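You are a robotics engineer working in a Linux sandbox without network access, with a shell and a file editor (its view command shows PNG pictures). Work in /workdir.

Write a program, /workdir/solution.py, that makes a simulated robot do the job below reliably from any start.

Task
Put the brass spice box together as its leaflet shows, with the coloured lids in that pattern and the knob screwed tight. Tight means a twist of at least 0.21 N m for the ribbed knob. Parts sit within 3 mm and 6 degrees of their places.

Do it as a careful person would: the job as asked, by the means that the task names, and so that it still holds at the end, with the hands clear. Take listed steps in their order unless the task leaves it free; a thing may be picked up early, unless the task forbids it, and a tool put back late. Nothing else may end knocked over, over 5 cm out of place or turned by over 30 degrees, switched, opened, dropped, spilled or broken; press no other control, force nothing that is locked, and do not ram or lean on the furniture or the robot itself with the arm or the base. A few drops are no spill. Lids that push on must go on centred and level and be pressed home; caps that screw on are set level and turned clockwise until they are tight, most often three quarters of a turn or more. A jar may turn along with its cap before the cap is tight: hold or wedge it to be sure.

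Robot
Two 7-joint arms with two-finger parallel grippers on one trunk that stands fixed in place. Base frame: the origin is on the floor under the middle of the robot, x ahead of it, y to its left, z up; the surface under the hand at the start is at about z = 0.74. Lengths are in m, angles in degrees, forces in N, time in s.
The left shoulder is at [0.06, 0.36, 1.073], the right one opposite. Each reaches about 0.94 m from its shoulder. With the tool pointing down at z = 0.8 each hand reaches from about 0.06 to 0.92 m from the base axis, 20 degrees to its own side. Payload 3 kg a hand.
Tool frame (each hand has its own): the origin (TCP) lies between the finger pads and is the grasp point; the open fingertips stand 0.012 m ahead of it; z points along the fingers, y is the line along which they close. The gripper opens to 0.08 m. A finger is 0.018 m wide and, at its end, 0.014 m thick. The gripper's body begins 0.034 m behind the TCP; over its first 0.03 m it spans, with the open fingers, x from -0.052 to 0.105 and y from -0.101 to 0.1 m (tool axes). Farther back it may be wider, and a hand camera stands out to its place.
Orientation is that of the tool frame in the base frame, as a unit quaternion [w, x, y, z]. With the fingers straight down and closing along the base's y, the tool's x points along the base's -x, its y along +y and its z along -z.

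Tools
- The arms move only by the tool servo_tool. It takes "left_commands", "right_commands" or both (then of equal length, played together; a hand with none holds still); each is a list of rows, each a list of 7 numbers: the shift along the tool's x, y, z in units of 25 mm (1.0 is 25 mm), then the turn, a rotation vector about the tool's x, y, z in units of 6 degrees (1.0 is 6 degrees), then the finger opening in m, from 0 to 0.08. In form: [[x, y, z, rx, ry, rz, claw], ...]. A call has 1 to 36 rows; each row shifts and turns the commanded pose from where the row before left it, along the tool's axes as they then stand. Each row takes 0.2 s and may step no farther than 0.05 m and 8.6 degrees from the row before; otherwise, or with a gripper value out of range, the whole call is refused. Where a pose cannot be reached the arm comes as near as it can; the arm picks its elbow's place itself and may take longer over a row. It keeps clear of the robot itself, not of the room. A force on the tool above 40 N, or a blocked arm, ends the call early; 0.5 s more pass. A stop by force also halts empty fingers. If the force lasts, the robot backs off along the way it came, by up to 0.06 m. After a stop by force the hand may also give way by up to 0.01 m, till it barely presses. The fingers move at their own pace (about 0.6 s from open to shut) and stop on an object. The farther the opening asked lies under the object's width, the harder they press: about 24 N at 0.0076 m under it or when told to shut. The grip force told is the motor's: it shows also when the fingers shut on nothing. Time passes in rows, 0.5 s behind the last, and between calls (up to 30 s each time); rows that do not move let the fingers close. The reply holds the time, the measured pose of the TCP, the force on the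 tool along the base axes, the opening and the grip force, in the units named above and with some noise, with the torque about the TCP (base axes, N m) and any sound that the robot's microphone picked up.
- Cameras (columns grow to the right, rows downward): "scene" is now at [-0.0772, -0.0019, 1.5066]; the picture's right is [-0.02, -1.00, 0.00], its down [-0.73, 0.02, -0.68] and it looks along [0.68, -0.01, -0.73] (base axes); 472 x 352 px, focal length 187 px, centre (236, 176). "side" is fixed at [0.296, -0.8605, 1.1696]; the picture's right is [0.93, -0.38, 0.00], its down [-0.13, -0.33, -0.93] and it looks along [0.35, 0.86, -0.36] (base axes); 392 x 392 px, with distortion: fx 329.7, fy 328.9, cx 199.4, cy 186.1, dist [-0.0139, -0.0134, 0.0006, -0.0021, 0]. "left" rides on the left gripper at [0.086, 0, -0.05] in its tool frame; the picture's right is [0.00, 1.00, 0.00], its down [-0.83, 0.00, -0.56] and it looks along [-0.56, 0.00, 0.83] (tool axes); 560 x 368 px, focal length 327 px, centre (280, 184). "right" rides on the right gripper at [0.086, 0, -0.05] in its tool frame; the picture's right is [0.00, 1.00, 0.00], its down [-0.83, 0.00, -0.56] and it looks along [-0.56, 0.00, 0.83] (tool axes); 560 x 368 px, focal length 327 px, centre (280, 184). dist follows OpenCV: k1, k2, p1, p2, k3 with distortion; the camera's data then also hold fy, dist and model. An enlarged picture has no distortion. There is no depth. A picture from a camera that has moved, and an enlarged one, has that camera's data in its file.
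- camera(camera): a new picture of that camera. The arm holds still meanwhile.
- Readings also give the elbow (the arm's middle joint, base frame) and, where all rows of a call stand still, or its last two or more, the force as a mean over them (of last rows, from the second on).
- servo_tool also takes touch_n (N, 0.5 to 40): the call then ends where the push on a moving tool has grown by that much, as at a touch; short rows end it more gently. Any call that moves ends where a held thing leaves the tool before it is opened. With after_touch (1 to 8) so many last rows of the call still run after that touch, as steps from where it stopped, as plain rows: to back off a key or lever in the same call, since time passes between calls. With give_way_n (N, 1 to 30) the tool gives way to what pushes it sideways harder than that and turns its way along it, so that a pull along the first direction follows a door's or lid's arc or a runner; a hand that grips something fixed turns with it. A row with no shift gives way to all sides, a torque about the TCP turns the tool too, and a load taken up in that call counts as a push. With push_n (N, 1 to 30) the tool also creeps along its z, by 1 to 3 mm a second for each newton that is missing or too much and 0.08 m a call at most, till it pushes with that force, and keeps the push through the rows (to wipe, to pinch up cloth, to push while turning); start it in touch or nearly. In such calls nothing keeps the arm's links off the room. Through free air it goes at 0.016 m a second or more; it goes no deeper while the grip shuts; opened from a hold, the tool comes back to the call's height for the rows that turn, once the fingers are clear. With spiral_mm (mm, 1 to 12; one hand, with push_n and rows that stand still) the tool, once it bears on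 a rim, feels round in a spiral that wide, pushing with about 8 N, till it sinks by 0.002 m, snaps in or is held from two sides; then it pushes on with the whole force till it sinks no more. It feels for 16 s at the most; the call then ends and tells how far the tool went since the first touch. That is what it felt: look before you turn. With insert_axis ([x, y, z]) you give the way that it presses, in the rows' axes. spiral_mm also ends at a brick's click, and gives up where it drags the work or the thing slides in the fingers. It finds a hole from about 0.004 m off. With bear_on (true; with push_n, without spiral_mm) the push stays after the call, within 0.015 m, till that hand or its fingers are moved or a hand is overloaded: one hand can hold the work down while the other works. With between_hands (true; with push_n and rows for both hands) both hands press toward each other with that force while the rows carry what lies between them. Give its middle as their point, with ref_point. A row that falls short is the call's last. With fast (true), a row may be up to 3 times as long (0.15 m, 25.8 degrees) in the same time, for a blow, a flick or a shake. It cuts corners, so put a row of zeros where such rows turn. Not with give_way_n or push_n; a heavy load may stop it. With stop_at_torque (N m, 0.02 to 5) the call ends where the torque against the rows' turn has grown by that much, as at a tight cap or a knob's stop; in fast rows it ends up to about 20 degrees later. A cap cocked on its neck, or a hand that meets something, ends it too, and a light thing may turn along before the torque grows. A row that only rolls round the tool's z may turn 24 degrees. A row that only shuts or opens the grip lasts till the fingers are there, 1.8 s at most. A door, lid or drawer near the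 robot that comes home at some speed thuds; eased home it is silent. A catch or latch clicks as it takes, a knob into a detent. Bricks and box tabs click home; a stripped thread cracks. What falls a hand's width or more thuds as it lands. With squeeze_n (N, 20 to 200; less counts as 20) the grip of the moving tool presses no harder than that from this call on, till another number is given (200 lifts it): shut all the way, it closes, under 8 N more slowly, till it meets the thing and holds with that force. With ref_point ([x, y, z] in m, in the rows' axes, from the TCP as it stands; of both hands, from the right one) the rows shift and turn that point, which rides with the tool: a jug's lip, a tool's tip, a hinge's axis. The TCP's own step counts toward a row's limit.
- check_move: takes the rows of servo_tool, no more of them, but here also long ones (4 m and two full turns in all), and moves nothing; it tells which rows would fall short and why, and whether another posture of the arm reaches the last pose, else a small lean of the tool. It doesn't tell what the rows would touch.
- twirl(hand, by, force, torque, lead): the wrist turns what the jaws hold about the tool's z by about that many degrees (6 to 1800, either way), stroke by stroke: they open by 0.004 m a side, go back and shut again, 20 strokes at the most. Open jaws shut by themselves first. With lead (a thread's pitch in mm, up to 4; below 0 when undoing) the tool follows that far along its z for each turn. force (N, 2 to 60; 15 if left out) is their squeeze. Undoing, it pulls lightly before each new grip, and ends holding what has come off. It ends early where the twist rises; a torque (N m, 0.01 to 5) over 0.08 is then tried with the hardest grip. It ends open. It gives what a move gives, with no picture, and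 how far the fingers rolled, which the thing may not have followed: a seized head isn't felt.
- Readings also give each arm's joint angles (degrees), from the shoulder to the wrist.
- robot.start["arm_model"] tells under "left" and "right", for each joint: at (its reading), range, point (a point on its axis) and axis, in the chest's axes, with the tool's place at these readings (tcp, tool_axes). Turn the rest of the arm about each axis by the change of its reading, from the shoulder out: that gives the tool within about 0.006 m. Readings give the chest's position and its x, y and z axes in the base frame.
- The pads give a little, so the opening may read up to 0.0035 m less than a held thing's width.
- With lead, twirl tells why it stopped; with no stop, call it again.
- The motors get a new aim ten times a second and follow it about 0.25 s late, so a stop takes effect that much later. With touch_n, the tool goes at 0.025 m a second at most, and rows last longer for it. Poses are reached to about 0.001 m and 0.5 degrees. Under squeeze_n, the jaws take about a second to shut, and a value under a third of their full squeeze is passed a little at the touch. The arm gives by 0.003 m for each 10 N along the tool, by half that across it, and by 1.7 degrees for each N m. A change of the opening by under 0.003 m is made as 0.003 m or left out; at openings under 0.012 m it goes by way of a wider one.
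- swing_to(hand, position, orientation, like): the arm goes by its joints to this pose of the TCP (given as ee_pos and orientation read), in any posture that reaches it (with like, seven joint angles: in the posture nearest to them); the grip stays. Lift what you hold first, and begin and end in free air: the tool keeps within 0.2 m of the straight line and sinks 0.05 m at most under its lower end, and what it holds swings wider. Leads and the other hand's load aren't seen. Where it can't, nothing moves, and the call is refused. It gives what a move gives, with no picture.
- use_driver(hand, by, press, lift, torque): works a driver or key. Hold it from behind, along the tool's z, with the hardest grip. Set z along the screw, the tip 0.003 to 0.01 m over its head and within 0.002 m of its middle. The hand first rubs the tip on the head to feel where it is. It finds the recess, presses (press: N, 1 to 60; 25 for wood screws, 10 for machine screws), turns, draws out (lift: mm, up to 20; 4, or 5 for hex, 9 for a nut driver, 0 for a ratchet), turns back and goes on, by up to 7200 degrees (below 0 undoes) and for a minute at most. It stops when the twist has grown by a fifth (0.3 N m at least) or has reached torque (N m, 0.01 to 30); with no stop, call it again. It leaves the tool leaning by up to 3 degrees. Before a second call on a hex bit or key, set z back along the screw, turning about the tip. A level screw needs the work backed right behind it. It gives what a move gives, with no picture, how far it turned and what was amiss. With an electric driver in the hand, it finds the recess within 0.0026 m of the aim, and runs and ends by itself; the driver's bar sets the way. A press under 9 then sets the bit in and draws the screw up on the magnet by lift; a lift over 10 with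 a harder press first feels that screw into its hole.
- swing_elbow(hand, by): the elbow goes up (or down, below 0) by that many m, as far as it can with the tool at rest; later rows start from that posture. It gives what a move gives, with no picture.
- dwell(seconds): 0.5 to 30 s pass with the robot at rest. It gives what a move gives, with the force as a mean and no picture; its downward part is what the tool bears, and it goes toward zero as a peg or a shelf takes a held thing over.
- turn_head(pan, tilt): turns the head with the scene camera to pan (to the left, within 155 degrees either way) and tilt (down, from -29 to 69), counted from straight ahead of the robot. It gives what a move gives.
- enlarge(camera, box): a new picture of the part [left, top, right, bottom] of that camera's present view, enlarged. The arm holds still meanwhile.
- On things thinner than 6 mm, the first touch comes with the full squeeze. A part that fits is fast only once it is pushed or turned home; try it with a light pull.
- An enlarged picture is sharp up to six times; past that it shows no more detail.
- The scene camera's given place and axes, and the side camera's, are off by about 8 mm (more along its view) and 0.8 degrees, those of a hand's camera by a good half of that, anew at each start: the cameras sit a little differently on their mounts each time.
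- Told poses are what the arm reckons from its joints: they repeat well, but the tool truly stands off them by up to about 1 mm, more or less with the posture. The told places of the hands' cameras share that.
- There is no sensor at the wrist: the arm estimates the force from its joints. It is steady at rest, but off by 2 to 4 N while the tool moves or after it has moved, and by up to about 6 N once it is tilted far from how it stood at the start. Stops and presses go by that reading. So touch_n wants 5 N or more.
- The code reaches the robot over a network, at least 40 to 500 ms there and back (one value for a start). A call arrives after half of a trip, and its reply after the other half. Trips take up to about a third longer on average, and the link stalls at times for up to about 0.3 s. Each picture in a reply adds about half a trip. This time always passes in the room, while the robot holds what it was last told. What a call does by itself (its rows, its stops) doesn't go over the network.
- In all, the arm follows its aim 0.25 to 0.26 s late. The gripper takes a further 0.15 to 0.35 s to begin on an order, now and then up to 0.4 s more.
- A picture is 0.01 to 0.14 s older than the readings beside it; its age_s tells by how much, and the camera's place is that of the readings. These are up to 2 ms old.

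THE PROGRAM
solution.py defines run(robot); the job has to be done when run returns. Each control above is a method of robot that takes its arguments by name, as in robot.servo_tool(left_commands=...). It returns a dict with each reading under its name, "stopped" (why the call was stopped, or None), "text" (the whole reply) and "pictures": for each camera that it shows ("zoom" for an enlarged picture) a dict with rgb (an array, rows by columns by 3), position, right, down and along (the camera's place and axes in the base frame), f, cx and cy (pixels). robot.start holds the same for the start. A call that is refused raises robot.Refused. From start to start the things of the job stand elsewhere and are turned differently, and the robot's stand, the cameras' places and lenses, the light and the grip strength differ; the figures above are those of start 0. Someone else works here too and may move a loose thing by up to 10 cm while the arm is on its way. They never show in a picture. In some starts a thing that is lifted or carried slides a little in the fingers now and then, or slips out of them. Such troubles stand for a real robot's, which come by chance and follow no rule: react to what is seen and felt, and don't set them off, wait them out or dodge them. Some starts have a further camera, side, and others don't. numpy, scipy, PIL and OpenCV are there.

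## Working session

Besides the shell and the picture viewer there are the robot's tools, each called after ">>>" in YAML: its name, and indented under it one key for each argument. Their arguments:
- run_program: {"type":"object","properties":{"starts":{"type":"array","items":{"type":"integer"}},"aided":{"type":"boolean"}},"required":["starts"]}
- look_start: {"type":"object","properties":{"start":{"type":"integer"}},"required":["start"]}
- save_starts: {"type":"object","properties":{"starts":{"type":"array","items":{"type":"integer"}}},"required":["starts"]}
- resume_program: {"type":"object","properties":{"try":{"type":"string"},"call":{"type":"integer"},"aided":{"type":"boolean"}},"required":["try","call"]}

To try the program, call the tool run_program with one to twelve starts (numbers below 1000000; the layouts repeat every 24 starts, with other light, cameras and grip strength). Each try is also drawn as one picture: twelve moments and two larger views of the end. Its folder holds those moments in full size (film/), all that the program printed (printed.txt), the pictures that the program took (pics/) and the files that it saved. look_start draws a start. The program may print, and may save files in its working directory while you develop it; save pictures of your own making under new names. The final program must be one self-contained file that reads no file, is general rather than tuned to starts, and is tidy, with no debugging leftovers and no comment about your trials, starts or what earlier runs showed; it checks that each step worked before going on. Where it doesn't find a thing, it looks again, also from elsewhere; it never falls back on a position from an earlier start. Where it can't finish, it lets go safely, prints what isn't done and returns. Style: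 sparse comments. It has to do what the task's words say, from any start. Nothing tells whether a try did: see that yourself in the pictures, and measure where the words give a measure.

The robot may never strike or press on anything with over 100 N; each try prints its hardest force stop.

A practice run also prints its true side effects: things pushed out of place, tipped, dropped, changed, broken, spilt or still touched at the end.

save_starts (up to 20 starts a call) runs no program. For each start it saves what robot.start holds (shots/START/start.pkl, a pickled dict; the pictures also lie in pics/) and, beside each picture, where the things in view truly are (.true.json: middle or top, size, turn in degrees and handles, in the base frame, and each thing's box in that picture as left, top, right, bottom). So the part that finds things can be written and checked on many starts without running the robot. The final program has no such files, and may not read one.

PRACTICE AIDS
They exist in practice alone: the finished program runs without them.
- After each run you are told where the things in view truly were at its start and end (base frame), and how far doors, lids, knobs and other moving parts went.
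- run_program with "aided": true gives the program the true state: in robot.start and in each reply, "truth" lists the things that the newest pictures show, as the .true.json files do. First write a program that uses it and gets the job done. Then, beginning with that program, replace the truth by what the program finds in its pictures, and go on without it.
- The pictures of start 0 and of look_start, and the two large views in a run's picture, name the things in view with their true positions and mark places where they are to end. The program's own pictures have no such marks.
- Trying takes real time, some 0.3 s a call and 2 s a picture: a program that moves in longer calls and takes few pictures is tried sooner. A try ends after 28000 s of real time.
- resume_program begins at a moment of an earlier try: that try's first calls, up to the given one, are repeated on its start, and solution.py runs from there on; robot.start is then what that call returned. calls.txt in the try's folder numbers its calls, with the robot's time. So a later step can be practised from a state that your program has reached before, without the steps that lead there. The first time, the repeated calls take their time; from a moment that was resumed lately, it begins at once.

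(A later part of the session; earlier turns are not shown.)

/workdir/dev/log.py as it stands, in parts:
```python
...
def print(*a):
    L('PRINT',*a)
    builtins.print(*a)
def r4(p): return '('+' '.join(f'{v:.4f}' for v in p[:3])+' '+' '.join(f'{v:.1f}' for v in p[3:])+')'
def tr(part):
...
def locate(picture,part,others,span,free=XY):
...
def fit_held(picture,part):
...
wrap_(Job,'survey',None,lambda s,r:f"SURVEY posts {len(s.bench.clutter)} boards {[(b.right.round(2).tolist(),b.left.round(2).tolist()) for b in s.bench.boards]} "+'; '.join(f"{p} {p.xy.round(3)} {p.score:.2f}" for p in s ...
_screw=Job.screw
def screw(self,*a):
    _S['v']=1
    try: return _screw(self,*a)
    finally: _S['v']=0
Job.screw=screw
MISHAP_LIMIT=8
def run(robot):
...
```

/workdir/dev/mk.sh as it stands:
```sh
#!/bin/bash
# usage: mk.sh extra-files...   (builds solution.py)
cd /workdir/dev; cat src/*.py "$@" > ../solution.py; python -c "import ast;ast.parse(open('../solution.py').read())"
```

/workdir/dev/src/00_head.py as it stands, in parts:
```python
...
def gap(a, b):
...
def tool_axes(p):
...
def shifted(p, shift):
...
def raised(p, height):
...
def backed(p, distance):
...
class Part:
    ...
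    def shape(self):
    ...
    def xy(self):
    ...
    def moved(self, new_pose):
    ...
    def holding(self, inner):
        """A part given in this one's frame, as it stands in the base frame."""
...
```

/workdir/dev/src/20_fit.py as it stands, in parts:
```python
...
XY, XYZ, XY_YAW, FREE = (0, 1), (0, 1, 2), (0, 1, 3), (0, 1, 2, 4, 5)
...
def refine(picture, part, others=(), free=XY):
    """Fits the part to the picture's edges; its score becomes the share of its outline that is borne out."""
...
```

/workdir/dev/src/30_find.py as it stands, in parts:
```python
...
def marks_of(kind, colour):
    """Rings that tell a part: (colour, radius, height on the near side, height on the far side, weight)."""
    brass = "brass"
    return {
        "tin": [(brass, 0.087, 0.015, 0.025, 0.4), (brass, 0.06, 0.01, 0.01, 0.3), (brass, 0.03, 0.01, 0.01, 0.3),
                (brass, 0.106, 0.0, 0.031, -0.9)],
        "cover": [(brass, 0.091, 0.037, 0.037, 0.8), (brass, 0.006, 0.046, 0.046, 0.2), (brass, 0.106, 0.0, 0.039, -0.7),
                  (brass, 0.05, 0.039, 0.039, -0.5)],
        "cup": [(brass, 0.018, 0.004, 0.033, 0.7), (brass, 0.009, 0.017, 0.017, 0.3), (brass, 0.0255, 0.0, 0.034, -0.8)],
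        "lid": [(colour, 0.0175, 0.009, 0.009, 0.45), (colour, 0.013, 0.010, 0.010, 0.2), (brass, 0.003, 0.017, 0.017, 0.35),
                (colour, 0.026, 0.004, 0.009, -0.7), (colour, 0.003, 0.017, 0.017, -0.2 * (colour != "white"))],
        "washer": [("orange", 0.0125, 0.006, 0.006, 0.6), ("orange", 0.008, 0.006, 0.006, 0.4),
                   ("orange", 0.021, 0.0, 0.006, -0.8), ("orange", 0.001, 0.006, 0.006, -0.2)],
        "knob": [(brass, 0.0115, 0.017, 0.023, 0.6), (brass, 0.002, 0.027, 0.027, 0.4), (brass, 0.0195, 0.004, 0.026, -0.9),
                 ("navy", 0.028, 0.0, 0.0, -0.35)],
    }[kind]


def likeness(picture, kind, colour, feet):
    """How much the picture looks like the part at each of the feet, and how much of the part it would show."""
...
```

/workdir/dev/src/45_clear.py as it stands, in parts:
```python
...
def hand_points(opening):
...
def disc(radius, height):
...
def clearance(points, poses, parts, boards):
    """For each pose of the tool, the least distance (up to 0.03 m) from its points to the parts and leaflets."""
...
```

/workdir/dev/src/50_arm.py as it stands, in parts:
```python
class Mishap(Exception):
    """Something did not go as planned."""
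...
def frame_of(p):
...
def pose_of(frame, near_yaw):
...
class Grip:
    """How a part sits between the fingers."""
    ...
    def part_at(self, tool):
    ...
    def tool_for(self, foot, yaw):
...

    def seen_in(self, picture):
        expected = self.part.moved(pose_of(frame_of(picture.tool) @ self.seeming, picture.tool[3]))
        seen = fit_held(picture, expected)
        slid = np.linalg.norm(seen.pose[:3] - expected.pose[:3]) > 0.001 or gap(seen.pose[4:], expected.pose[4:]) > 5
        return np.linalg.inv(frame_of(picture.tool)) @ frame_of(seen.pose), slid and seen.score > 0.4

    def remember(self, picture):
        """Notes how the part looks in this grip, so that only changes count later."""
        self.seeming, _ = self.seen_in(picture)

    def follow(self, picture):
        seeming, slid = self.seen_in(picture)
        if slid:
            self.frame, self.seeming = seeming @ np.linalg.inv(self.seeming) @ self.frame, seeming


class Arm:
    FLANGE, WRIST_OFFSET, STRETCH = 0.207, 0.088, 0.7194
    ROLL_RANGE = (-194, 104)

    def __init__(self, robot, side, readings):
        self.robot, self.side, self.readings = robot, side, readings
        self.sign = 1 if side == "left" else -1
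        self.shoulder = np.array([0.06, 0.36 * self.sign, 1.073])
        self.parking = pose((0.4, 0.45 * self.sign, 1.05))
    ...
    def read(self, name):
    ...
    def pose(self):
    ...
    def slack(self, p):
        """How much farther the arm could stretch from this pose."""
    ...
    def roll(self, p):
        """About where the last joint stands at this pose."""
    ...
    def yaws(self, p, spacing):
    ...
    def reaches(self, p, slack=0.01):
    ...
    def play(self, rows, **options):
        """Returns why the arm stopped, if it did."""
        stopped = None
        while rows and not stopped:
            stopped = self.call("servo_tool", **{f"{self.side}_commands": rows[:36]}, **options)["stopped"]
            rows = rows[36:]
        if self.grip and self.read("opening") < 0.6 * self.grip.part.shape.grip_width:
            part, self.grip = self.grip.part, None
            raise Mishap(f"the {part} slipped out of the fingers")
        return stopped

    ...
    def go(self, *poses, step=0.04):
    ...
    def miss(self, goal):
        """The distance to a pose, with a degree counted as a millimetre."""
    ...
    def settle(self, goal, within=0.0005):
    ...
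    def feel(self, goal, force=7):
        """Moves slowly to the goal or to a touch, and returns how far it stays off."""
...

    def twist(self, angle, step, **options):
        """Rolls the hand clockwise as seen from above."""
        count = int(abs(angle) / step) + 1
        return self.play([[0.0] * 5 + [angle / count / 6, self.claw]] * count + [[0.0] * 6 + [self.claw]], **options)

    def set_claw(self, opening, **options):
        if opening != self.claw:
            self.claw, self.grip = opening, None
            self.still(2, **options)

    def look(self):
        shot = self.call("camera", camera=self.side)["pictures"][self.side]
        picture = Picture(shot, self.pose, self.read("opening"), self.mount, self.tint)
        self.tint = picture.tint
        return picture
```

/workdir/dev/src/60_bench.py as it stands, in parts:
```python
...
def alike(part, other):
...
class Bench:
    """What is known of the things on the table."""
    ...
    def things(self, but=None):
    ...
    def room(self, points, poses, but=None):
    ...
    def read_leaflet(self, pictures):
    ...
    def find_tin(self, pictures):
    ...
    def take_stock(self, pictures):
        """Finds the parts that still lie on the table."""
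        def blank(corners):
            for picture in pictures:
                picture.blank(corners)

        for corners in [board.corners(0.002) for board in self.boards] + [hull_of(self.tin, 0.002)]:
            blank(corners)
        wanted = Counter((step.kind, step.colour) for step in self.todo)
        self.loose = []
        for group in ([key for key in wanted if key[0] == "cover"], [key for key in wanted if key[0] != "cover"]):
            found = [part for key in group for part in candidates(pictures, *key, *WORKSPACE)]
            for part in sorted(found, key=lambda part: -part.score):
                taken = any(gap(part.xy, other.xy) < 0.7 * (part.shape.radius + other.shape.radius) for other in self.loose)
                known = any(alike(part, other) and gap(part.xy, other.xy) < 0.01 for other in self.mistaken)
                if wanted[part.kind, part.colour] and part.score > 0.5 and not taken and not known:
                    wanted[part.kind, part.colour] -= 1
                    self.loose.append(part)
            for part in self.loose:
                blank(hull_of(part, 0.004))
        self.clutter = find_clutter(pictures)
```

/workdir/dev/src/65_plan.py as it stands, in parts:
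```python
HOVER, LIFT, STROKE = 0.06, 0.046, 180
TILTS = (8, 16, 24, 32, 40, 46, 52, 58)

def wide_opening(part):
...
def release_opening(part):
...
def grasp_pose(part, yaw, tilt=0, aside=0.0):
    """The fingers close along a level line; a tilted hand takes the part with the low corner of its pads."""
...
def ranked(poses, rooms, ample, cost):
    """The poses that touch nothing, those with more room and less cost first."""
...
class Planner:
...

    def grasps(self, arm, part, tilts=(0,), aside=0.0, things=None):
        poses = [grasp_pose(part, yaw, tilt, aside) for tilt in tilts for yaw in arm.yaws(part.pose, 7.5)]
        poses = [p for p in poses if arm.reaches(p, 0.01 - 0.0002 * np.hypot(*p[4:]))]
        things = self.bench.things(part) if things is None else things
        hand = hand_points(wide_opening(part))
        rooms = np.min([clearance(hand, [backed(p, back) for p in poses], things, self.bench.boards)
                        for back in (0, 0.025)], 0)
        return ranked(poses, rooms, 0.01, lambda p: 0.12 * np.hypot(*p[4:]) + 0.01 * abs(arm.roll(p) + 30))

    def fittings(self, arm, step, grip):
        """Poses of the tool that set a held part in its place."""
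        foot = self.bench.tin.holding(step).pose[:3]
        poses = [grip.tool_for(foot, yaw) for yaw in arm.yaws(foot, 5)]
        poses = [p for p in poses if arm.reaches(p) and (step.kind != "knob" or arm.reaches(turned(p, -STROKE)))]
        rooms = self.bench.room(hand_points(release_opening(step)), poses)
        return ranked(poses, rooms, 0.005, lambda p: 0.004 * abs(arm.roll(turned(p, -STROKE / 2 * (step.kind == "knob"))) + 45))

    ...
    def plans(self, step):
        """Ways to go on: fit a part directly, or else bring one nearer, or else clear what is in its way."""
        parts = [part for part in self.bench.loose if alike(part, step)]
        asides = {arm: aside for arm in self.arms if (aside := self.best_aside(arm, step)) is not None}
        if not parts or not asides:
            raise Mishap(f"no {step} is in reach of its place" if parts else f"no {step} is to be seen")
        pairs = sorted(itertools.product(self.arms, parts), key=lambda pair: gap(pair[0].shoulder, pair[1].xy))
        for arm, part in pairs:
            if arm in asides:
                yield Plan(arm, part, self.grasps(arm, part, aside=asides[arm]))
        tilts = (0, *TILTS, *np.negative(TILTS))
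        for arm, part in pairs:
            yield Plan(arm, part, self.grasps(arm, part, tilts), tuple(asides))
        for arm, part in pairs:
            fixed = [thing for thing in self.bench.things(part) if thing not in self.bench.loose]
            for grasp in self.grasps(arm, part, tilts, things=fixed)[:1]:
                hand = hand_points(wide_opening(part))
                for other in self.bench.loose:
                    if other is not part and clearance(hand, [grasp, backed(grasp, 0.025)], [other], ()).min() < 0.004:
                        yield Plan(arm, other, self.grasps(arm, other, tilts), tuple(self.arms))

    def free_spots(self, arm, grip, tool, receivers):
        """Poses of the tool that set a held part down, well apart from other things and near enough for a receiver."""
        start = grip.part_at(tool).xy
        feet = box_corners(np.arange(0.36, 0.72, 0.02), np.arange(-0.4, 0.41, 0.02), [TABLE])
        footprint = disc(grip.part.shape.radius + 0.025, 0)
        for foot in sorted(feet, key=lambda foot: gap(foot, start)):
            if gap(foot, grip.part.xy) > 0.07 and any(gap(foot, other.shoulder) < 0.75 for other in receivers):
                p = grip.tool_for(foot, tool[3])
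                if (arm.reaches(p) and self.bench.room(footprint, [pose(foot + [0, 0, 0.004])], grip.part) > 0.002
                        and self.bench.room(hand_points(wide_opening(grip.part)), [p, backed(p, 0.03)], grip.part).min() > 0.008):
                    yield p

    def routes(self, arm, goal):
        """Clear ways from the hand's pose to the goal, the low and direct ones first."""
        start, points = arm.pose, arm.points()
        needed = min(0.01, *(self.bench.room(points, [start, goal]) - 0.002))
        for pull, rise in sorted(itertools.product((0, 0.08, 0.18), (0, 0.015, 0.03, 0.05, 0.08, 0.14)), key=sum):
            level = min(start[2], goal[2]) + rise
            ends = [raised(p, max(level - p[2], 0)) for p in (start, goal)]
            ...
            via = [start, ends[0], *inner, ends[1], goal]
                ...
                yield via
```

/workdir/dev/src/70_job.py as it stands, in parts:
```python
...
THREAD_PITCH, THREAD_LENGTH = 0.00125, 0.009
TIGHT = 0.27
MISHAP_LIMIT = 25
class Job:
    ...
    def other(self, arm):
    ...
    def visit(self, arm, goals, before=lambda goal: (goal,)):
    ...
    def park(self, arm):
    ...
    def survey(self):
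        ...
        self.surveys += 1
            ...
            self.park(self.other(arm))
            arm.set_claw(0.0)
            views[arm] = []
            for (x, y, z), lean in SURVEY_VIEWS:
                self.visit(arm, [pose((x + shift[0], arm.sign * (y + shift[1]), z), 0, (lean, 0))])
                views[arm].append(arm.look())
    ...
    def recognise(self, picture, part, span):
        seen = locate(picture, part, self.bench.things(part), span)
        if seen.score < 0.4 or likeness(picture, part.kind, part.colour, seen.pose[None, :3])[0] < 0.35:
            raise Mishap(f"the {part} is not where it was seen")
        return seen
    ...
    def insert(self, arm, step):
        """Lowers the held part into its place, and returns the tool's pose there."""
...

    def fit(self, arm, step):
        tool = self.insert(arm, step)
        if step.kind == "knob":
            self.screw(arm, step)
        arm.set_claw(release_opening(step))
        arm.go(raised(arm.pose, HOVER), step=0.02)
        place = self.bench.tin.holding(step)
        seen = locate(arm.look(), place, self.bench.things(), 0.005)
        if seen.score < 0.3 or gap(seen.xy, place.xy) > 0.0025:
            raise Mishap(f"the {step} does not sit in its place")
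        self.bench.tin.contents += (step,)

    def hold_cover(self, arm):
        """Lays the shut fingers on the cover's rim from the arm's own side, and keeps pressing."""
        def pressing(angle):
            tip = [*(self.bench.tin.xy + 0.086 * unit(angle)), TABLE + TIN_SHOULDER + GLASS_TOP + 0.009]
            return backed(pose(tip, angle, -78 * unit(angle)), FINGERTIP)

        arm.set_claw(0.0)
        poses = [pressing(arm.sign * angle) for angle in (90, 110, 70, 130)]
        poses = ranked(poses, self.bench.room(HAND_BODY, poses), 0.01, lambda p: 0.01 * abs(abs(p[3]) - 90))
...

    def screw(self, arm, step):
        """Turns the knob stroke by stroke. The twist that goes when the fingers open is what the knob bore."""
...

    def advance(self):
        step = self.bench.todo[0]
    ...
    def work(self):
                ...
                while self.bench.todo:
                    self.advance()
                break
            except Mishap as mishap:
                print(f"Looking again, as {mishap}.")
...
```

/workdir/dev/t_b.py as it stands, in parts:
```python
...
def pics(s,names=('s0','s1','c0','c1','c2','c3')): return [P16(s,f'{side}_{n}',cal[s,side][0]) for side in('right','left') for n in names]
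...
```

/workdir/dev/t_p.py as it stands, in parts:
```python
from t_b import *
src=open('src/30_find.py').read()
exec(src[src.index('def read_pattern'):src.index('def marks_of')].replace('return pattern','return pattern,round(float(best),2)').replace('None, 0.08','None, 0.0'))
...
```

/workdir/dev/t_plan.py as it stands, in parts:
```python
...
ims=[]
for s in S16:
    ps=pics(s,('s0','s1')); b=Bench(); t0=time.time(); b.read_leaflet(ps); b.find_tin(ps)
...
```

```bash
cd /workdir/runs; grep -n -B7 -A2 "PRINT" 018_start3/log.txt | head -60 | cut -c1-330; grep -h "held" 018_start[13]/log.txt | awk '{print $4,$5}' | sort | uniq -c | wc -l
```

```text
51-[143 189s] PICK right cup (0.7000 -0.2420 0.7400 0.0 0.0 0.0) n39 (0.7000 -0.2420 0.7730 41.4 0.0 0.0) room 13 
52-[147 194s]   locate cup (0.6984 -0.2428 0.7400 0.0 0.0 0.0) moved [-1.6 -0.8] score 0.82 like 0.94 T[err -0.6 0.2 dz 0.0 tilt 0]
53-[151 198s]   locate cup (0.6980 -0.2430 0.7400 0.0 0.0 0.0) moved [-0.4 -0.2] score 0.80 like 0.97 T[err -1.0 0.0 dz 0.0 tilt 0]
54-[155 203s]     r {'touch_n': 7} (0.6987 -0.2425 0.7727 41.0 0.1 0.0) F [0.3, -0.4, 0.1] tz 0.08 op 0.0571 | None
55-[157 205s]   locate cup (0.6985 -0.2431 0.7400 0.0 0.0 0.0) moved [ 0.5 -0.1] score 0.69 like 1.00 T[err -0.5 -0.1 dz 0.0 tilt 0]
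56-[157 205s]   held cup d [-0.3  0.  -0.6] [0.9 0.7] score 0.81 T[err -0.4 0.1 dz 0.6 tilt 0]
57-[158 206s]     r {} (0.6981 -0.2440 0.8183 41.0 0.1 0.0) F [0.7, 0.1, -0.5] tz -0.08 op 0.031 | stopped in row 4 (right hand): the held thing left the tool; the commanded pose is now the
58:[158 206s] PRINT Looking again, as the right arm fell short: stopped in row 4 (right hand): the held thing left the tool; the commanded pose is now the measured one.
59:[159 208s] PRINT Looking again, as the cup slipped out of the fingers.
60-[182 231s] SURVEY posts 223 boards [([0.84, -0.14], [0.82, 0.29]), ([0.81, -0.86], [0.81, -0.5])] cover [0.574 0.292] 0.93; knob [0.727 0.226] 1.00; white lid [ 0.685 -0.176] 0.98; cup [ 0.694 -0.239] 0.97; red lid [ 0.613 -0.137] 0.95; green lid [ 0.751 -0.155] 0.94; cup [ 0.739 -0.08 ] 0.93; blue lid [ 0.562 -0.281] 0.93; c
61-[182 231s] PICK right cup (0.6940 -0.2390 0.7400 0.0 0.0 0.0) n39 (0.6940 -0.2390 0.7730 41.8 0.0 0.0) room 13 
--
73-[210 265s] PICK right cup (0.7390 -0.0800 0.7400 0.0 0.0 0.0) n39 (0.7390 -0.0800 0.7730 53.4 0.0 0.0) room 27 
74-[214 270s]   locate cup (0.7385 -0.0793 0.7400 0.0 0.0 0.0) moved [-0.5  0.7] score 0.84 like 0.96 T[err -0.5 -0.3 dz 0.0 tilt 0]
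75-[218 273s]   locate cup (0.7383 -0.0793 0.7400 0.0 0.0 0.0) moved [-0.3 -0.1] score 0.82 like 0.93 T[err -0.7 -0.3 dz 0.0 tilt 0]
76-[222 279s]     r {'touch_n': 7} (0.7390 -0.0799 0.7729 53.3 0.1 0.4) F [-1.2, -0.7, 0.2] tz 0.19 op 0.0568 | None
77-[224 280s]   locate cup (0.7392 -0.0800 0.7400 0.0 0.0 0.0) moved [ 0.9 -0.7] score 0.73 like 0.99 T[err -0.8 -0.0 dz 0.0 tilt 0]
78-[224 280s]   held cup d [-0.4 -0.  -0.4] [0.6 0.8] score 0.90 T[err -0.6 0.3 dz 0.4 tilt 0]
79-[225 282s]     r {} (0.7386 -0.0794 0.8187 53.3 -0.2 0.4) F [0.4, -0.4, 0.1] tz -0.21 op 0.0033 | stopped in row 4 (right hand): the held thing left the tool; the commanded pose is now the
80:[225 282s] PRINT Looking again, as the cup slipped out of the fingers.
81-[250 309s] SURVEY posts 227 boards [([0.84, -0.14], [0.82, 0.29]), ([0.81, -0.86], [0.81, -0.5])] cover [0.574 0.286] 0.93; knob [0.727 0.226] 1.00; white lid [ 0.685 -0.176] 0.99; cup [ 0.853 -0.227] 0.98; red lid [ 0.613 -0.134] 0.97; cup [ 0.739 -0.083] 0.97; green lid [ 0.799 -0.308] 0.97; green lid [ 0.751 -0.152] 0.95; 
82-[250 309s] PICK right cup (0.7390 -0.0830 0.7400 0.0 0.0 0.0) n39 (0.7390 -0.0830 0.7730 53.2 0.0 0.0) room 22 
--
133-[361 443s]   locate cup (0.5622 -0.0019 0.7440 -97.0 0.0 0.0) moved [0.1 0.3] score 0.77 like 0.22 T[err 0.2 0.1 dz 0.0 tilt 0]
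134-[365 449s]     r {'touch_n': 7} (0.5624 -0.0014 0.7957 81.7 -0.1 -0.1) F [-0.5, -0.5, 1.1] tz 0.09 op 0.0116 | stopped in row 8 (right hand): the force on the tool changed by as much as was asked; the 
135-[365 449s] IN red lid (0.5623 -0.0013 0.7958 81.5 -0.1 -0.1) off [ 0.1 -0.1 -0.1] room 5.8
136-[368 452s]   locate red lid (0.5626 -0.0020 0.7720 -97.0 0.0 0.0) moved [0.5 0.2] score 0.81 like 0.97 T[err 0.6 -0.0 dz 0.0 tilt 0]
137-[368 452s] PICK right green lid (0.7510 -0.1520 0.7400 0.0 0.0 0.0) n39 (0.7510 -0.1520 0.7640 47.8 0.0 0.0) room 30 
138-[372 456s]   locate green lid (0.7494 -0.1537 0.7400 0.0 0.0 0.0) moved [-1.6 -1.7] score 0.76 like 0.97 T[err -0.6 -0.7 dz 0.0 tilt 0]
139-[376 460s]   locate green lid (0.7470 -0.1509 0.7400 0.0 0.0 0.0) moved [-2.4  2.9] score 0.02 like 0.00 T[err 10.0 93.1 dz 0.0 tilt 0]
140:[376 460s] PRINT Looking again, as the green lid is not where it was seen.
141-[400 484s] SURVEY posts 221 boards [([0.84, -0.14], [0.82, 0.29]), ([0.81, -0.86], [0.81, -0.5])] cover [0.574 0.292] 0.94; knob [0.727 0.226] 1.00; green lid [ 0.739 -0.245] 0.94; blue lid [ 0.562 -0.281] 0.92; green lid [ 0.796 -0.308] 0.89; red lid [ 0.874 -0.317] 0.85; orange washer [0.733 0.31 ] 0.82; blue lid [0.742 0.
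142-[400 484s] PICK right green lid (0.7390 -0.2450 0.7400 0.0 0.0 0.0) n39 (0.7390 -0.2450 0.7640 40.6 0.0 0.0) room 30 
--
359-[726 951s]     l {} (0.5706 0.0525 0.8451 -3.1 0.2 -0.0) F [-0.7, 0.6, 2.6] tz 0.01 op 0.0436 | None
360-[727 952s]     l {} (0.5705 0.0529 0.8446 14.7 0.2 0.0) F [1.1, 0.4, 2.2] tz 0.1 op 0.0436 | None
361-[728 954s]     l {'squeeze_n': 30} (0.5708 0.0528 0.8450 14.7 0.2 0.0) F [1.0, 0.3, 2.0] tz 0.07 op 0.029 | None
362-[729 962s]     l {'stop_at_torque': 0.45} (0.5704 0.0528 0.8451 -164.8 0.3 0.0) F [-1.6, -2.0, 1.5] tz 0.3 op 0.029 | None
363-[730 963s]     l {} (0.5714 0.0529 0.8451 -165.3 0.5 0.1) F [-0.2, -1.5, 1.6] tz -0.02 op 0.0442 | None
364-[731 966s]     l {} (0.5712 0.0519 0.8443 15.1 0.2 0.1) F [0.9, 0.5, 1.4] tz -0.06 op 0.0442 | None
365-[732 967s]     l {'squeeze_n': 30} (0.5710 0.0527 0.8448 15.1 0.2 0.1) F [1.5, 1.1, 1.6] tz -0.05 op 0.029 | None
366:[732 967s] PRINT Looking again, as the knob does not get tight.
367-[760 1001s] SURVEY posts 217 boards [([0.84, -0.14], [0.82, 0.29]), ([0.81, -0.86], [0.81, -0.5])]  MISSING Counter({'knob': 1})
368:[760 1001s] PRINT Looking again, as no knob is to be seen.
369-[782 1022s] SURVEY posts 210 boards [([0.84, -0.14], [0.82, 0.29]), ([0.81, -0.86], [0.81, -0.5])] knob [ 0.52  -0.563] 0.51 MISSING Counter()
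370-[782 1022s] PICK right knob (0.5200 -0.5630 0.7400 0.0 0.0 0.0) n7 (0.5206 -0.5630 0.7656 -0.3 24.0 -0.1) room 4 stage
371-[788 1032s]   locate knob (0.5258 -0.5618 0.7400 0.0 0.0 0.0) moved [5.8 1.2] score 0.22 like 0.08 
372:[788 1032s] PRINT Looking again, as the knob is not where it was seen.
373-[812 1056s] SURVEY posts 212 boards [([0.84, -0.14], [0.82, 0.29]), ([0.81, -0.86], [0.81, -0.5])] knob [ 0.526 -0.569] 0.66 MISSING Counter()
374-[812 1056s] PICK right knob (0.5260 -0.5690 0.7400 0.0 0.0 0.0) n5 (0.5260 -0.5690 0.7630 36.8 0.0 0.0) room 6 
375-[818 1063s]   locate knob (0.5190 -0.5737 0.7400 0.0 0.0 0.0) moved [-7.  -4.7] score 0.25 like 0.64 
376:[818 1063s] PRINT Looking again, as the knob is not where it was seen.
377-[821 1068s] END todo ['knob'] tight False cpu 41
11
```

```bash
cd /workdir/runs; grep -h " held " 018_start3/log.txt | grep -v "held thing" | cut -c1-120; grep -h " IN " 018_start[13]/log.txt | sed 's/.*IN \(.*\) (.*off/\1/' | tr '\n' ';'
```

```text
[61 90s]   held cup d [-0.5  0.  -0.5] [0.5 1.1] score 0.84 T[err 0.1 0.0 dz 0.5 tilt 0]
[65 94s]   held cup d [-0.6  0.1  0.5] [-0.  -0.3] score 0.78 T[err -0.2 0.7 dz -0.3 tilt 0]
[86 120s]   held cup d [-0.6  0.1 -0.6] [1.1 0.8] score 0.61 T[err 0.4 0.1 dz 0.6 tilt 0]
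[90 124s]   held cup d [-0.2  0.4  0.3] [-0.2 -0.3] score 0.78 T[err 0.1 0.4 dz 0.6 tilt 0]
[111 149s]   held cup d [-1.3  0.4  0.7] [-0.2  0.4] score 0.72 T[err 0.6 0.7 dz -0.7 tilt 0]
[115 154s]   held cup d [ 0.7  0.5 -0.5] [-0.6  0.4] score 0.89 T[err -0.7 0.1 dz 0.0 tilt 0]
[133 176s]   held cup d [-1.   0.3  0.5] [-0.   0.4] score 0.75 T[err 0.5 0.0 dz -0.5 tilt 0]
[137 181s]   held cup d [-0.  -0.7  0. ] [ 0.1 -0. ] score 0.82 T[err 0.4 0.1 dz -0.6 tilt 0]
[157 205s]   held cup d [-0.3  0.  -0.6] [0.9 0.7] score 0.81 T[err -0.4 0.1 dz 0.6 tilt 0]
[198 250s]   held cup d [-0.7  0.1 -0.1] [0.6 0.5] score 0.79 T[err 0.1 0.3 dz 0.1 tilt 0]
[202 255s]   held cup d [-0.5 -0.   0.1] [-0.1 -0.2] score 0.83 T[err -0.5 1.0 dz 0.2 tilt 0]
[224 280s]   held cup d [-0.4 -0.  -0.4] [0.6 0.8] score 0.90 T[err -0.6 0.3 dz 0.4 tilt 0]
[264 327s]   held cup d [-0.4  0.  -0.3] [0.4 0.8] score 0.90 T[err -0.1 0.5 dz 0.3 tilt 0]
[268 333s]   held cup d [-0.7 -0.2  4.9] [ 0.4 -0.1] score 0.90 T[err -0.8 0.7 dz -0.0 tilt 0]
[287 357s]   held cup d [-1.3  0.2  0.8] [0.1 0.2] score 0.74 T[err -0.2 0.3 dz -0.6 tilt 0]
[291 360s]   held cup d [-0.8  0.2 -0.9] [ 0.1 -0.3] score 0.92 T[err 0.2 0.6 dz -0.6 tilt 0]
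[308 380s]   held cup d [-0.3 -0.1 -0.1] [0.5 0.1] score 0.87 T[err 0.2 -0.3 dz 0.1 tilt 0]
[312 386s]   held cup d [-1.1  0.1  5. ] [ 0.2 -0.8] score 0.78 T[err -0.6 -0.1 dz 0.0 tilt 1]
[333 412s]   held white lid d [ 0.4 -0.  -0.1] [-0.5 -0.6] score 1.00 T[err -0.9 -1.2 dz 0.1 tilt 0]
[337 417s]   held white lid d [-0.1 -0.3  0.4] [0.3 0.5] score 0.99 T[err -0.2 -0.4 dz -0.7 tilt 0]
[357 439s]   held red lid d [-0.5 -0.1  0.5] [ 0.2 -0.2] score 0.93 T[err -0.3 -0.5 dz -0.5 tilt 0]
[361 443s]   held red lid d [-0.2  0.4  0. ] [-1.4  0.8] score 0.85 T[err 0.1 0.5 dz -0.6 tilt 0]
[416 502s]   held green lid d [-0.2  0.   0.3] [-0.4 -0.2] score 0.74 T[err -0.2 -0.8 dz -0.3 tilt 0]
[420 507s]   held green lid d [-0.2  0.4 -0.2] [ 0.2 -0.4] score 0.86 T[err -0.4 0.3 dz -1.2 tilt 0]
[442 532s]   held blue lid d [-0.3  0.3  0.2] [-0.7  1. ] score 0.75 T[err -0.9 -0.1 dz -0.2 tilt 0]
[446 537s]   held blue lid d [ 0.1  0.2 -0.1] [ 1.  -0.9] score 0.93 T[err -0.4 -0.5 dz 0.0 tilt 0]
[468 564s]   held red lid d [ 0.6 -0.3 -0.3] [-0.6 -1.1] score 0.89 T[err -0.7 -0.3 dz 0.2 tilt 1]
[472 568s]   held red lid d [-0.7  0.   4.8] [1.3 0.1] score 0.86 T[err -0.2 -0.0 dz -0.6 tilt 0]
[488 585s]   held red lid d [-0.1 -0.1  0.1] [ 0.1 -0.1] score 0.82 T[err -0.3 -0.4 dz -0.1 tilt 0]
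[492 590s]   held red lid d [-1.5 -0.1 -0.1] [-0.2 -1.6] score 0.78 T[err -0.4 0.5 dz -0.6 tilt 0]
[510 613s]   held green lid d [-0.4 -0.1  0.4] [ 0.2 -0.2] score 0.78 T[err -0.5 -0.4 dz -0.4 tilt 0]
[514 618s]   held green lid d [ 1.4  0.4 -1.4] [-0.7  1.4] score 0.80 T[err 0.4 -1.0 dz 1.1 tilt 0]
[538 649s]   held blue lid d [ 1.2  0.1 -0.6] [-0.8  1. ] score 0.83 T[err -1.4 0.4 dz 0.7 tilt 1]
[542 653s]   held blue lid d [-0.6 -0.3  0.4] [-0.2 -0.5] score 0.88 T[err -0.3 -0.2 dz 0.2 tilt 1]
[563 678s]   held cover d [-0.7  1.6  0.9] [ 0.  -0.2] score 0.95 T[err -1.1 -1.1 dz -0.9 tilt 0]
[567 683s]   held cover d [-0.1  0.1  0.1] [-0. -0.] score 0.85 T[err -1.0 -0.3 dz -0.3 tilt 0]
[587 706s]   held orange washer d [ 2.4  0.  -1.5] [ 0.  -0.5] score 0.92 
[591 710s]   held orange washer d [-0.2  0.3  0. ] [0.1 0.2] score 0.94 
[609 732s]   held knob d [ 0.2 -0.  -0.8] [ 1.1 -1.2] score 0.83 
[613 736s]   held knob d [1.  0.5 3. ] [ 0.2 -0.1] score 0.85 
cup [ 0.5  0.2 -0.3] room 14.0;cup [-0.1 -0.4 -0.1] room 6.1;cup [0.4 0.2 0. ] room 7.0;cup [-0.2 -0.  -0.2] room 6.7;cup [ 0.1 -0.2  0.1] room 6.6;cup [-0.1  0.5 -0.1] room 5.3;cup [ 0.2  0.2 -0.2] room 4.3;white lid [ 0.4  0.2 -0.1] room 5.9;red lid [ 1.1 -0.  -0.2] room 6.5;green lid [0.1 0.3 0.2] room 6.1;blue lid [1.9 0.1 0. ] room 4.0;red lid [ 1.5 -0.   1.2] room 4.2;green lid [-0.  -0.  -1.8] room 7.4;blue lid [ 0.4  0.3 -0.3] room 6.6;cover [ 0.2 -0.4  0.1] room 13.8;orange washer [ 0.5  0.6 -1.5] room 10.0;knob [-0.8  0.1 -0.7] room 19.0;cup [-0.6 -0.  -0.1] room 13.5;cup [ 0.6  0.3 -0.1] room 13.5;cup [ 0.5  0.1 -0.1] room 5.2;cup [-0.3  0.3  0.1] room 5.6;cup [ 0.3 -0.   0. ] room 7.5;cup [ 0.5 -0.7 -1. ] room 7.0;cup [-0.4 -0.2 -0.3] room 3.3;white lid [ 0.1  0.2 -0.1] room 6.3;red lid [ 0.1 -0.1 -0.1] room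 5.8;green lid [ 0.7  0.6 -0.2] room 6.3;blue lid [ 0.6 -0.1  0.1] room 5.7;red lid [0.7 0.8 0.8] room 5.6;green lid [-0.  -0.1  1.5] room 4.7;blue lid [-0.1 -0.2 -0.2] room 6.0;cover [-1.1  1.1  0.2] room 12.1;orange washer [ 0.3  0.1 -0.8] room 9.1;knob [ 0.  -0.4 -0. ] room 20.8;
```

```bash
cd /workdir/dev; python - <<'E'
def sub(f,a,b):
    s=open(f).read(); assert s.count(a)==1,(f,a,s.count(a)); open(f,'w').write(s.replace(a,b))
def between(f,a,b,new):
    s=open(f).read(); i=s.index(a); j=s.index(b,i); open(f,'w').write(s[:i]+new+s[j:])
A='src/50_arm.py'; J='src/70_job.py'; B='src/60_bench.py'
between(A,'    def seen_in(self','class Arm:','''    def remember(self, picture):
        """Notes how the part looks in this grip, so that only changes count later."""
        self.seeming = np.linalg.inv(frame_of(picture.tool)) @ frame_of(fit_held(picture, self.part_at(picture.tool)).pose)

    def follow(self, picture):
        """Takes up a slide or a swing in the fingers that is larger than the noise of the fit."""
        tool = frame_of(picture.tool)
        expected = pose_of(tool @ self.seeming, picture.tool[3])
        seen = fit_held(picture, self.part.moved(expected))
        change = seen.pose - expected
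        if seen.score > 0.4 and (np.hypot(*change[:2]) > 0.002 or np.hypot(*change[4:]) > 5 or abs(change[2]) > 0.002):
            if np.hypot(*change[:2]) < 0.002 and np.hypot(*change[4:]) < 5:
                change *= [0, 0, 1, 0, 0, 0]
            seeming = np.linalg.inv(tool) @ frame_of(expected + change)
            self.frame, self.seeming = seeming @ np.linalg.inv(self.seeming) @ self.frame, seeming


''')
sub(A,'if self.grip and self.read("opening") < 0.6 * self.grip.part.shape.grip_width:','if self.grip and ("left the tool" in (stopped or "") or self.read("opening") < 0.6 * self.grip.part.shape.grip_width):')
between(A,'    def twist(self','    def set_claw','''    def twist(self, angle, step, lead=0.0, **options):
        """Rolls the hand, clockwise as seen from above, after a small step ahead."""
        count = int(abs(angle) / step) + 1
        rows = [[0, 0, lead / 0.025, 0, 0, 0]] + [[0, 0, 0, 0, 0, angle / count / 6]] * count + [[0] * 6]
        return self.play([[*map(float, row), self.claw] for row in rows], **options)

''')
sub(A,'''    def look(self)''','''    def close_on(self, part, **options):
        self.set_claw(0.0, **options)
        if abs(self.read("opening") + 0.0015 - part.shape.grip_width) > 0.0035:
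            raise Mishap(f"the fingers did not close on the {part}")

    def look(self)''')
sub(J,'''        arm.set_claw(0.0)
        if abs(arm.read("opening") + 0.0015 - part.shape.grip_width) > 0.0035:
            raise Mishap(f"the fingers did not close on the {part}")
''','''        arm.close_on(part)
''')
between(J,'    def fit(self','    def hold_cover','''    def fit(self, arm, step):
        self.insert(arm, step)
        place = self.bench.tin.holding(step)
        if step.kind == "knob":
            start = arm.pose
            for _ in range(3):
                self.stroke(arm, step, start, 23)
            place.pose[2] += THREAD_LENGTH - 2 * THREAD_PITCH
        arm.set_claw(wide_opening(step) if step.kind == "knob" else release_opening(step))
        arm.go(raised(arm.pose, HOVER), step=0.02)
        self.check_place(arm.look(), place, 0.0025)
        self.bench.tin.contents += (step,)

    def check_place(self, picture, place, tolerance, but=None):
        """A part that sits too high or askew shows as shifted."""
        seen = locate(picture, place, self.bench.things(but), 0.005)
        if seen.score < 0.3 or gap(seen.xy, place.xy) > tolerance:
            raise Mishap(f"the {place} does not sit in its place")

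''')
between(J,'    def screw(self','    def advance','''    def stroke(self, arm, knob, start, pace):
        """Turns the knob by half a turn, and tells whether it bore a firm twist."""
        arm.close_on(knob, squeeze_n=30)
        stopped = arm.twist(STROKE, pace, THREAD_PITCH * STROKE / 360, stop_at_torque=STOP_TWIST)
        loaded = arm.read("wrist_torque")[2]
        arm.set_claw(wide_opening(knob))
        released = abs(loaded - arm.read("wrist_torque")[2])
        arm.twist(arm.pose[3] - start[3], 23)
        arm.settle(start)
        return "torque" in (stopped or "") or released > TIGHT_TWIST

    def tighten(self):
        bench, knob = self.bench, self.bench.steps[-1]
        arm = min(self.arms, key=lambda arm: arm.miss(bench.tin.pose) if arm.slack(bench.tin.holding(knob).pose) > 0.02 else 9)
        self.park(self.other(arm))
        arm.set_claw(wide_opening(knob))
        grip = Grip(knob, raised(grasp_pose(knob, 0), 0.002))
        start = self.visit(arm, self.planner.fittings(arm, knob, grip), lambda p: (raised(p, HOVER), p))
        self.hold_cover(self.other(arm))
        start = grip.tool_for([*self.axis_in(arm.look()), bench.tin.holding(knob).pose[2]], start[3])
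        arm.settle(raised(start, 0.025))
        if arm.feel(start) > 0.003:
            raise Mishap("the fingers met something beside the knob")
        firm = 0
        for stroke in range(22):
            firm += self.stroke(arm, knob, start, 23 if stroke < 7 else 9)
            if firm == 3:
                break
        else:
            raise Mishap("the knob does not get tight")
        arm.go(raised(start, HOVER), step=0.02)
        picture = arm.look()
        self.check_place(picture, knob.moved(pose([*self.axis_in(picture), bench.tin.holding(knob).pose[2]])), 0.002, knob)
        self.tight = True

    def axis_in(self, picture):
        self.bench.tin = locate(picture, self.bench.tin, (), 0.005, XY_YAW)
        cover = next(step for step in self.bench.steps if step.kind == "cover")
        return refine(picture, self.bench.tin.holding(cover), self.bench.things(cover)).xy

''')
sub(J,'TIGHT = 0.27','TIGHT_TWIST, STOP_TWIST = 0.21, 0.42')
sub(J,'''                    self.advance()
                break''','''                    self.advance()
                self.tighten()
                break''')
sub(J,'''        if seen.score < 0.4 or likeness(picture, part.kind, part.colour, seen.pose[None, :3])[0] < 0.35:
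''','''        if seen.score < 0.4 or likeness(picture, part.kind, part.colour, seen.pose[None, :3])[0] < 0.45:
            self.bench.mistaken.append(part)
''')
sub(B,'''            for part in sorted(found''','''            for part in found:
                part.score -= 0.25 * sum(alike(part, other) and gap(part.xy, other.xy) < 0.012 for other in self.mistaken)
            for part in sorted(found''')
sub(B,'''                known = any(alike(part, other) and gap(part.xy, other.xy) < 0.01 for other in self.mistaken)
''','')
sub(B,' and not taken and not known:',' and not taken:')
sub('src/30_find.py','''(brass, 0.0195, 0.004, 0.026, -0.9),
                 ("navy", 0.028, 0.0, 0.0, -0.35)],''','''(brass, 0.0195, 0.004, 0.026, -0.9),
                 ("navy", 0.028, 0.0, 0.0, -0.35)],''')
sub('log.py','''_screw=Job.screw
def screw(self,*a):
    _S['v']=1
    try: return _screw(self,*a)
    finally: _S['v']=0
Job.screw=screw''','''_screw=Job.stroke
def screw(self,*a):
    _S['v']=1
    try: return _screw(self,*a)
    finally: _S['v']=0
Job.stroke=screw''')
sub('log.py','MISHAP_LIMIT=8','MISHAP_LIMIT=14')
sub('log.py',"    builtins.print(*a)\n","    builtins.print(str(a[0])[18:70],end=' ')\n")
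E
cat > t_pl2.py <<'E'
from t_b import *
exec(''.join(open(f).read() for f in sorted(glob.glob('src/*.py'))))
import t16; t16.Picture=Picture
for s in (0,10):
    ps=pics(s,('s0','s1')); b=Bench(); b.read_leaflet(ps); b.find_tin(ps); b.take_stock(ps)
    rd={'left_opening':0.08,'right_opening':0.08}; arms=[Arm(None,x,rd) for x in('right','left')]; pl=Planner(b,arms); R=arms[0]
    q=max(b.loose,key=lambda q:q.xy[0]); print(q,q.xy,[(x.right,x.left) for x in b.boards]); b.loose=[q]
    for op,aside in ((0.0275,0),(0.02,0),(0.02+0.03,0.015),(0.02+0.03,-0.015)):
      for sl in (0.003,-0.003,-0.008):
        P=[shifted(g:=grasp_pose(q,y,t),tool_axes(g)[:,1]*aside) for t in range(-70,-20,3) for y in range(-230,230,3)]
        P=[p for p in P if R.slack(p)>sl and -215<R.roll(p)<115]
        r=clearance(hand_points(op),P,b.things(q),b.boards); i=r.argmax(); print(op,aside,sl,P[i].round(3),round(r[i]*1000,1),round(R.slack(P[i])*1000),round(R.roll(P[i])))
E
python t_pl2.py
```

```text
red lid [ 0.943 -0.275] [(array([ 0.81 , -0.218]), array([0.834, 0.214])), (array([ 0.816, -0.626]), array([ 0.812, -0.55 ]))]
0.0275 0 0.003 [   0.937   -0.28     0.766 -137.      44.613   41.602] -1.9 4 97
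0.0275 0 -0.003 [   0.938   -0.28     0.766 -134.      40.29    41.722] 1.2 0 99
0.0275 0 -0.008 [   0.938   -0.28     0.766 -131.      38.051   43.773] 4.1 -4 97
0.02 0 0.003 [   0.937   -0.28     0.766 -137.      44.613   41.602] -1.9 4 97
0.02 0 -0.003 [   0.938   -0.28     0.766 -134.      40.29    41.722] 1.2 0 99
0.02 0 -0.008 [   0.938   -0.28     0.766 -131.      38.051   43.773] 4.1 -4 97
0.05 0.015 0.003 [   0.945   -0.292    0.765 -146.      53.058   35.788] -3.0 4 98
0.05 0.015 -0.003 [   0.947   -0.291    0.766 -140.      44.431   37.282] 2.6 -3 103
0.05 0.015 -0.008 [   0.949   -0.29     0.766 -137.      40.224   37.51 ] 4.9 -8 105
0.05 -0.015 0.003 [   0.927   -0.27     0.766 -131.      36.083   41.509] 4.4 5 101
0.05 -0.015 -0.003 [   0.927   -0.271    0.766 -128.      33.861   43.341] 7.7 2 99
0.05 -0.015 -0.008 [   0.927   -0.271    0.766 -125.      29.826   42.596] 10.2 -4 99
green lid [ 0.931 -0.254] [(array([ 0.84 , -0.166]), array([0.824, 0.266]))]
0.0275 0 0.003 [   0.928   -0.257    0.767 -134.      31.954   33.09 ] 18.6 4 114
0.0275 0 -0.003 [   0.929   -0.257    0.767 -131.      28.211   32.453] 22.2 -2 114
0.0275 0 -0.008 [   0.929   -0.257    0.767 -131.      28.211   32.453] 22.2 -2 114
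0.02 0 0.003 [   0.928   -0.257    0.767 -134.      31.954   33.09 ] 18.6 4 114
0.02 0 -0.003 [   0.929   -0.257    0.767 -131.      28.211   32.453] 22.2 -2 114
0.02 0 -0.008 [   0.929   -0.257    0.767 -131.      28.211   32.453] 22.2 -2 114
0.05 0.015 0.003 [  0.935  -0.269   0.767 205.     36.252  16.905] 14.3 8 -213
0.05 0.015 -0.003 [   0.937   -0.268    0.767 -137.      35.836   33.418] 15.0 0 113
0.05 0.015 -0.008 [   0.939   -0.268    0.767 -134.      31.954   33.09 ] 18.6 -6 114
0.05 -0.015 0.003 [   0.917   -0.247    0.767 -131.      28.211   32.453] 22.2 9 115
0.05 -0.015 -0.003 [   0.917   -0.247    0.767 -128.      24.626   31.52 ] 25.7 3 114
0.05 -0.015 -0.008 [   0.917   -0.247    0.767 -125.      21.222   30.309] 27.4 -3 114
```

```bash
cd /workdir/dev; cat > ed.py <<'E'
def sub(f,a,b):
    s=open(f).read(); assert s.count(a)==1,(f,a,s.count(a)); open(f,'w').write(s.replace(a,b))
def between(f,a,b,new):
    s=open(f).read(); i=s.index(a); j=s.index(b,i); open(f,'w').write(s[:i]+new+s[j:])
H,PI,FI,FD,CA,CL,A,B,P,J=['/workdir/dev/src/'+n+'.py' for n in '00_head 10_picture 20_fit 30_find 40_calibrate 45_clear 50_arm 60_bench 65_plan 70_job'.split()]
E
python - <<'E'
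from ed import *
between(P,'    def grasps(self','    def fittings','''    def grasps(self, arm, part, tilts=(0,), aside=0.0, things=None):
        """A tilted hand reaches farther, and the arm's model errs on the safe side for it."""
        poses = [grasp_pose(part, yaw, tilt, aside) for tilt in tilts for yaw in arm.yaws(part.pose, 7.5 - abs(tilt) / 12)]
        poses = [p for p in poses if arm.reaches(p, 0.01 - 0.0003 * np.hypot(*p[4:]))]
        things = self.bench.things(part) if things is None else things
        hand = hand_points(wide_opening(part))
        rooms = np.min([clearance(hand, [backed(p, back) for p in poses], things, self.bench.boards)
                        for back in (0, 0.025, HOVER)], 0)
        return ranked(poses, rooms, 0.01, lambda p: 0.12 * np.hypot(*p[4:]) + 0.01 * abs(arm.roll(p) + 30)
                      + 300 * max(0.012 - arm.slack(p), 0))

''')
sub(P,'TILTS = (8, 16, 24, 32, 40, 46, 52, 58)','TILTS = (0, 8, 16, 24, -8, -16, -24, -32, -40, -46, -52, -55, -58, -61)')
sub(P,'        tilts = (0, *TILTS, *np.negative(TILTS))\n','')
s=open(P).read().replace('self.grasps(arm, part, tilts), tuple','self.grasps(arm, part, TILTS), tuple').replace('part, tilts, things=fixed','part, TILTS, things=fixed').replace('other, tilts)','other, TILTS)'); open(P,'w').write(s)
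between(P,'                p = grip.tool_for(foot, tool[3])','    def routes','''                poses = [p for turn in (0, -20, 20, -40, 40) if arm.reaches(p := grip.tool_for(foot, tool[3] + turn))]
                if poses and self.bench.room(footprint, [pose(foot + [0, 0, 0.004])], grip.part) > 0.002:
                    if self.bench.room(hand, [poses[0], backed(poses[0], 0.03)], grip.part).min() > 0.008:
                        yield poses[0]

''')
sub(P,'        footprint = disc(grip.part.shape.radius + 0.025, 0)\n','        footprint, hand = disc(grip.part.shape.radius + 0.025, 0), hand_points(wide_opening(grip.part))\n')
E
./mk.sh log.py; sed -i 's/^for s in S16:/for s in (0,5,10,16):/' t_plan.py; python t_plan.py
cat > rep.py <<'E'
import sys,re,glob
tag=sys.argv[1]
for d in sorted(glob.glob(f'/workdir/runs/{tag}_start*'),key=lambda d:int(d.split('start')[-1])):
    try: ls=open(d+'/log.txt').read().split('\n')
    except: print(d,'no log'); continue
    ev=[]; o=[]
    for a,b in zip(ls,ls[1:]):
        if 'stop_at_torque' in a and ' tz ' in b:
            g=lambda l:(float(re.search(r'tz (\S+)',l)[1]),float(re.search(r'\(\S+ \S+ \S+ (\S+)',l)[1]))
            (t1,y1),(t2,y2)=g(a),g(b); o.append(f"{(t1-t2)*100:.0f}"+('' if a.endswith('None') else '!'))
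    pr=[l.split(' ')[0][1:]+':'+l.split('as ',1)[-1][:48].replace('the ','') for l in ls if 'PRINT' in l]
    end=[l for l in ls if 'END' in l]
    print(d.split('start')[-1],end[0][:90] if end else 'NOEND','TB' if any('Traceback' in l for l in ls) else '','| tw',len(o),' '.join(o[-6:]),'|','; '.join(pr))
E
```

```text
0 17 188 2.4 3 r r r r r l r l r r r FAIL red lid
5 17 213 2.2 3 r r r r r r r <r lid t52 r8 d21> r r r r r r l l l l
10 17 217 2.1 4 r r r r r l r[3.6] r(7) r r l l <r lid t52 r10 d24> r <r lid t8 r30 d14> r l l l
16 17 216 2.3 4 r l r r r r r[4.0] l r r r(7) r <r lid t52 r11 d21> r l l <l washer t24 r12 d18> l l(7)
```

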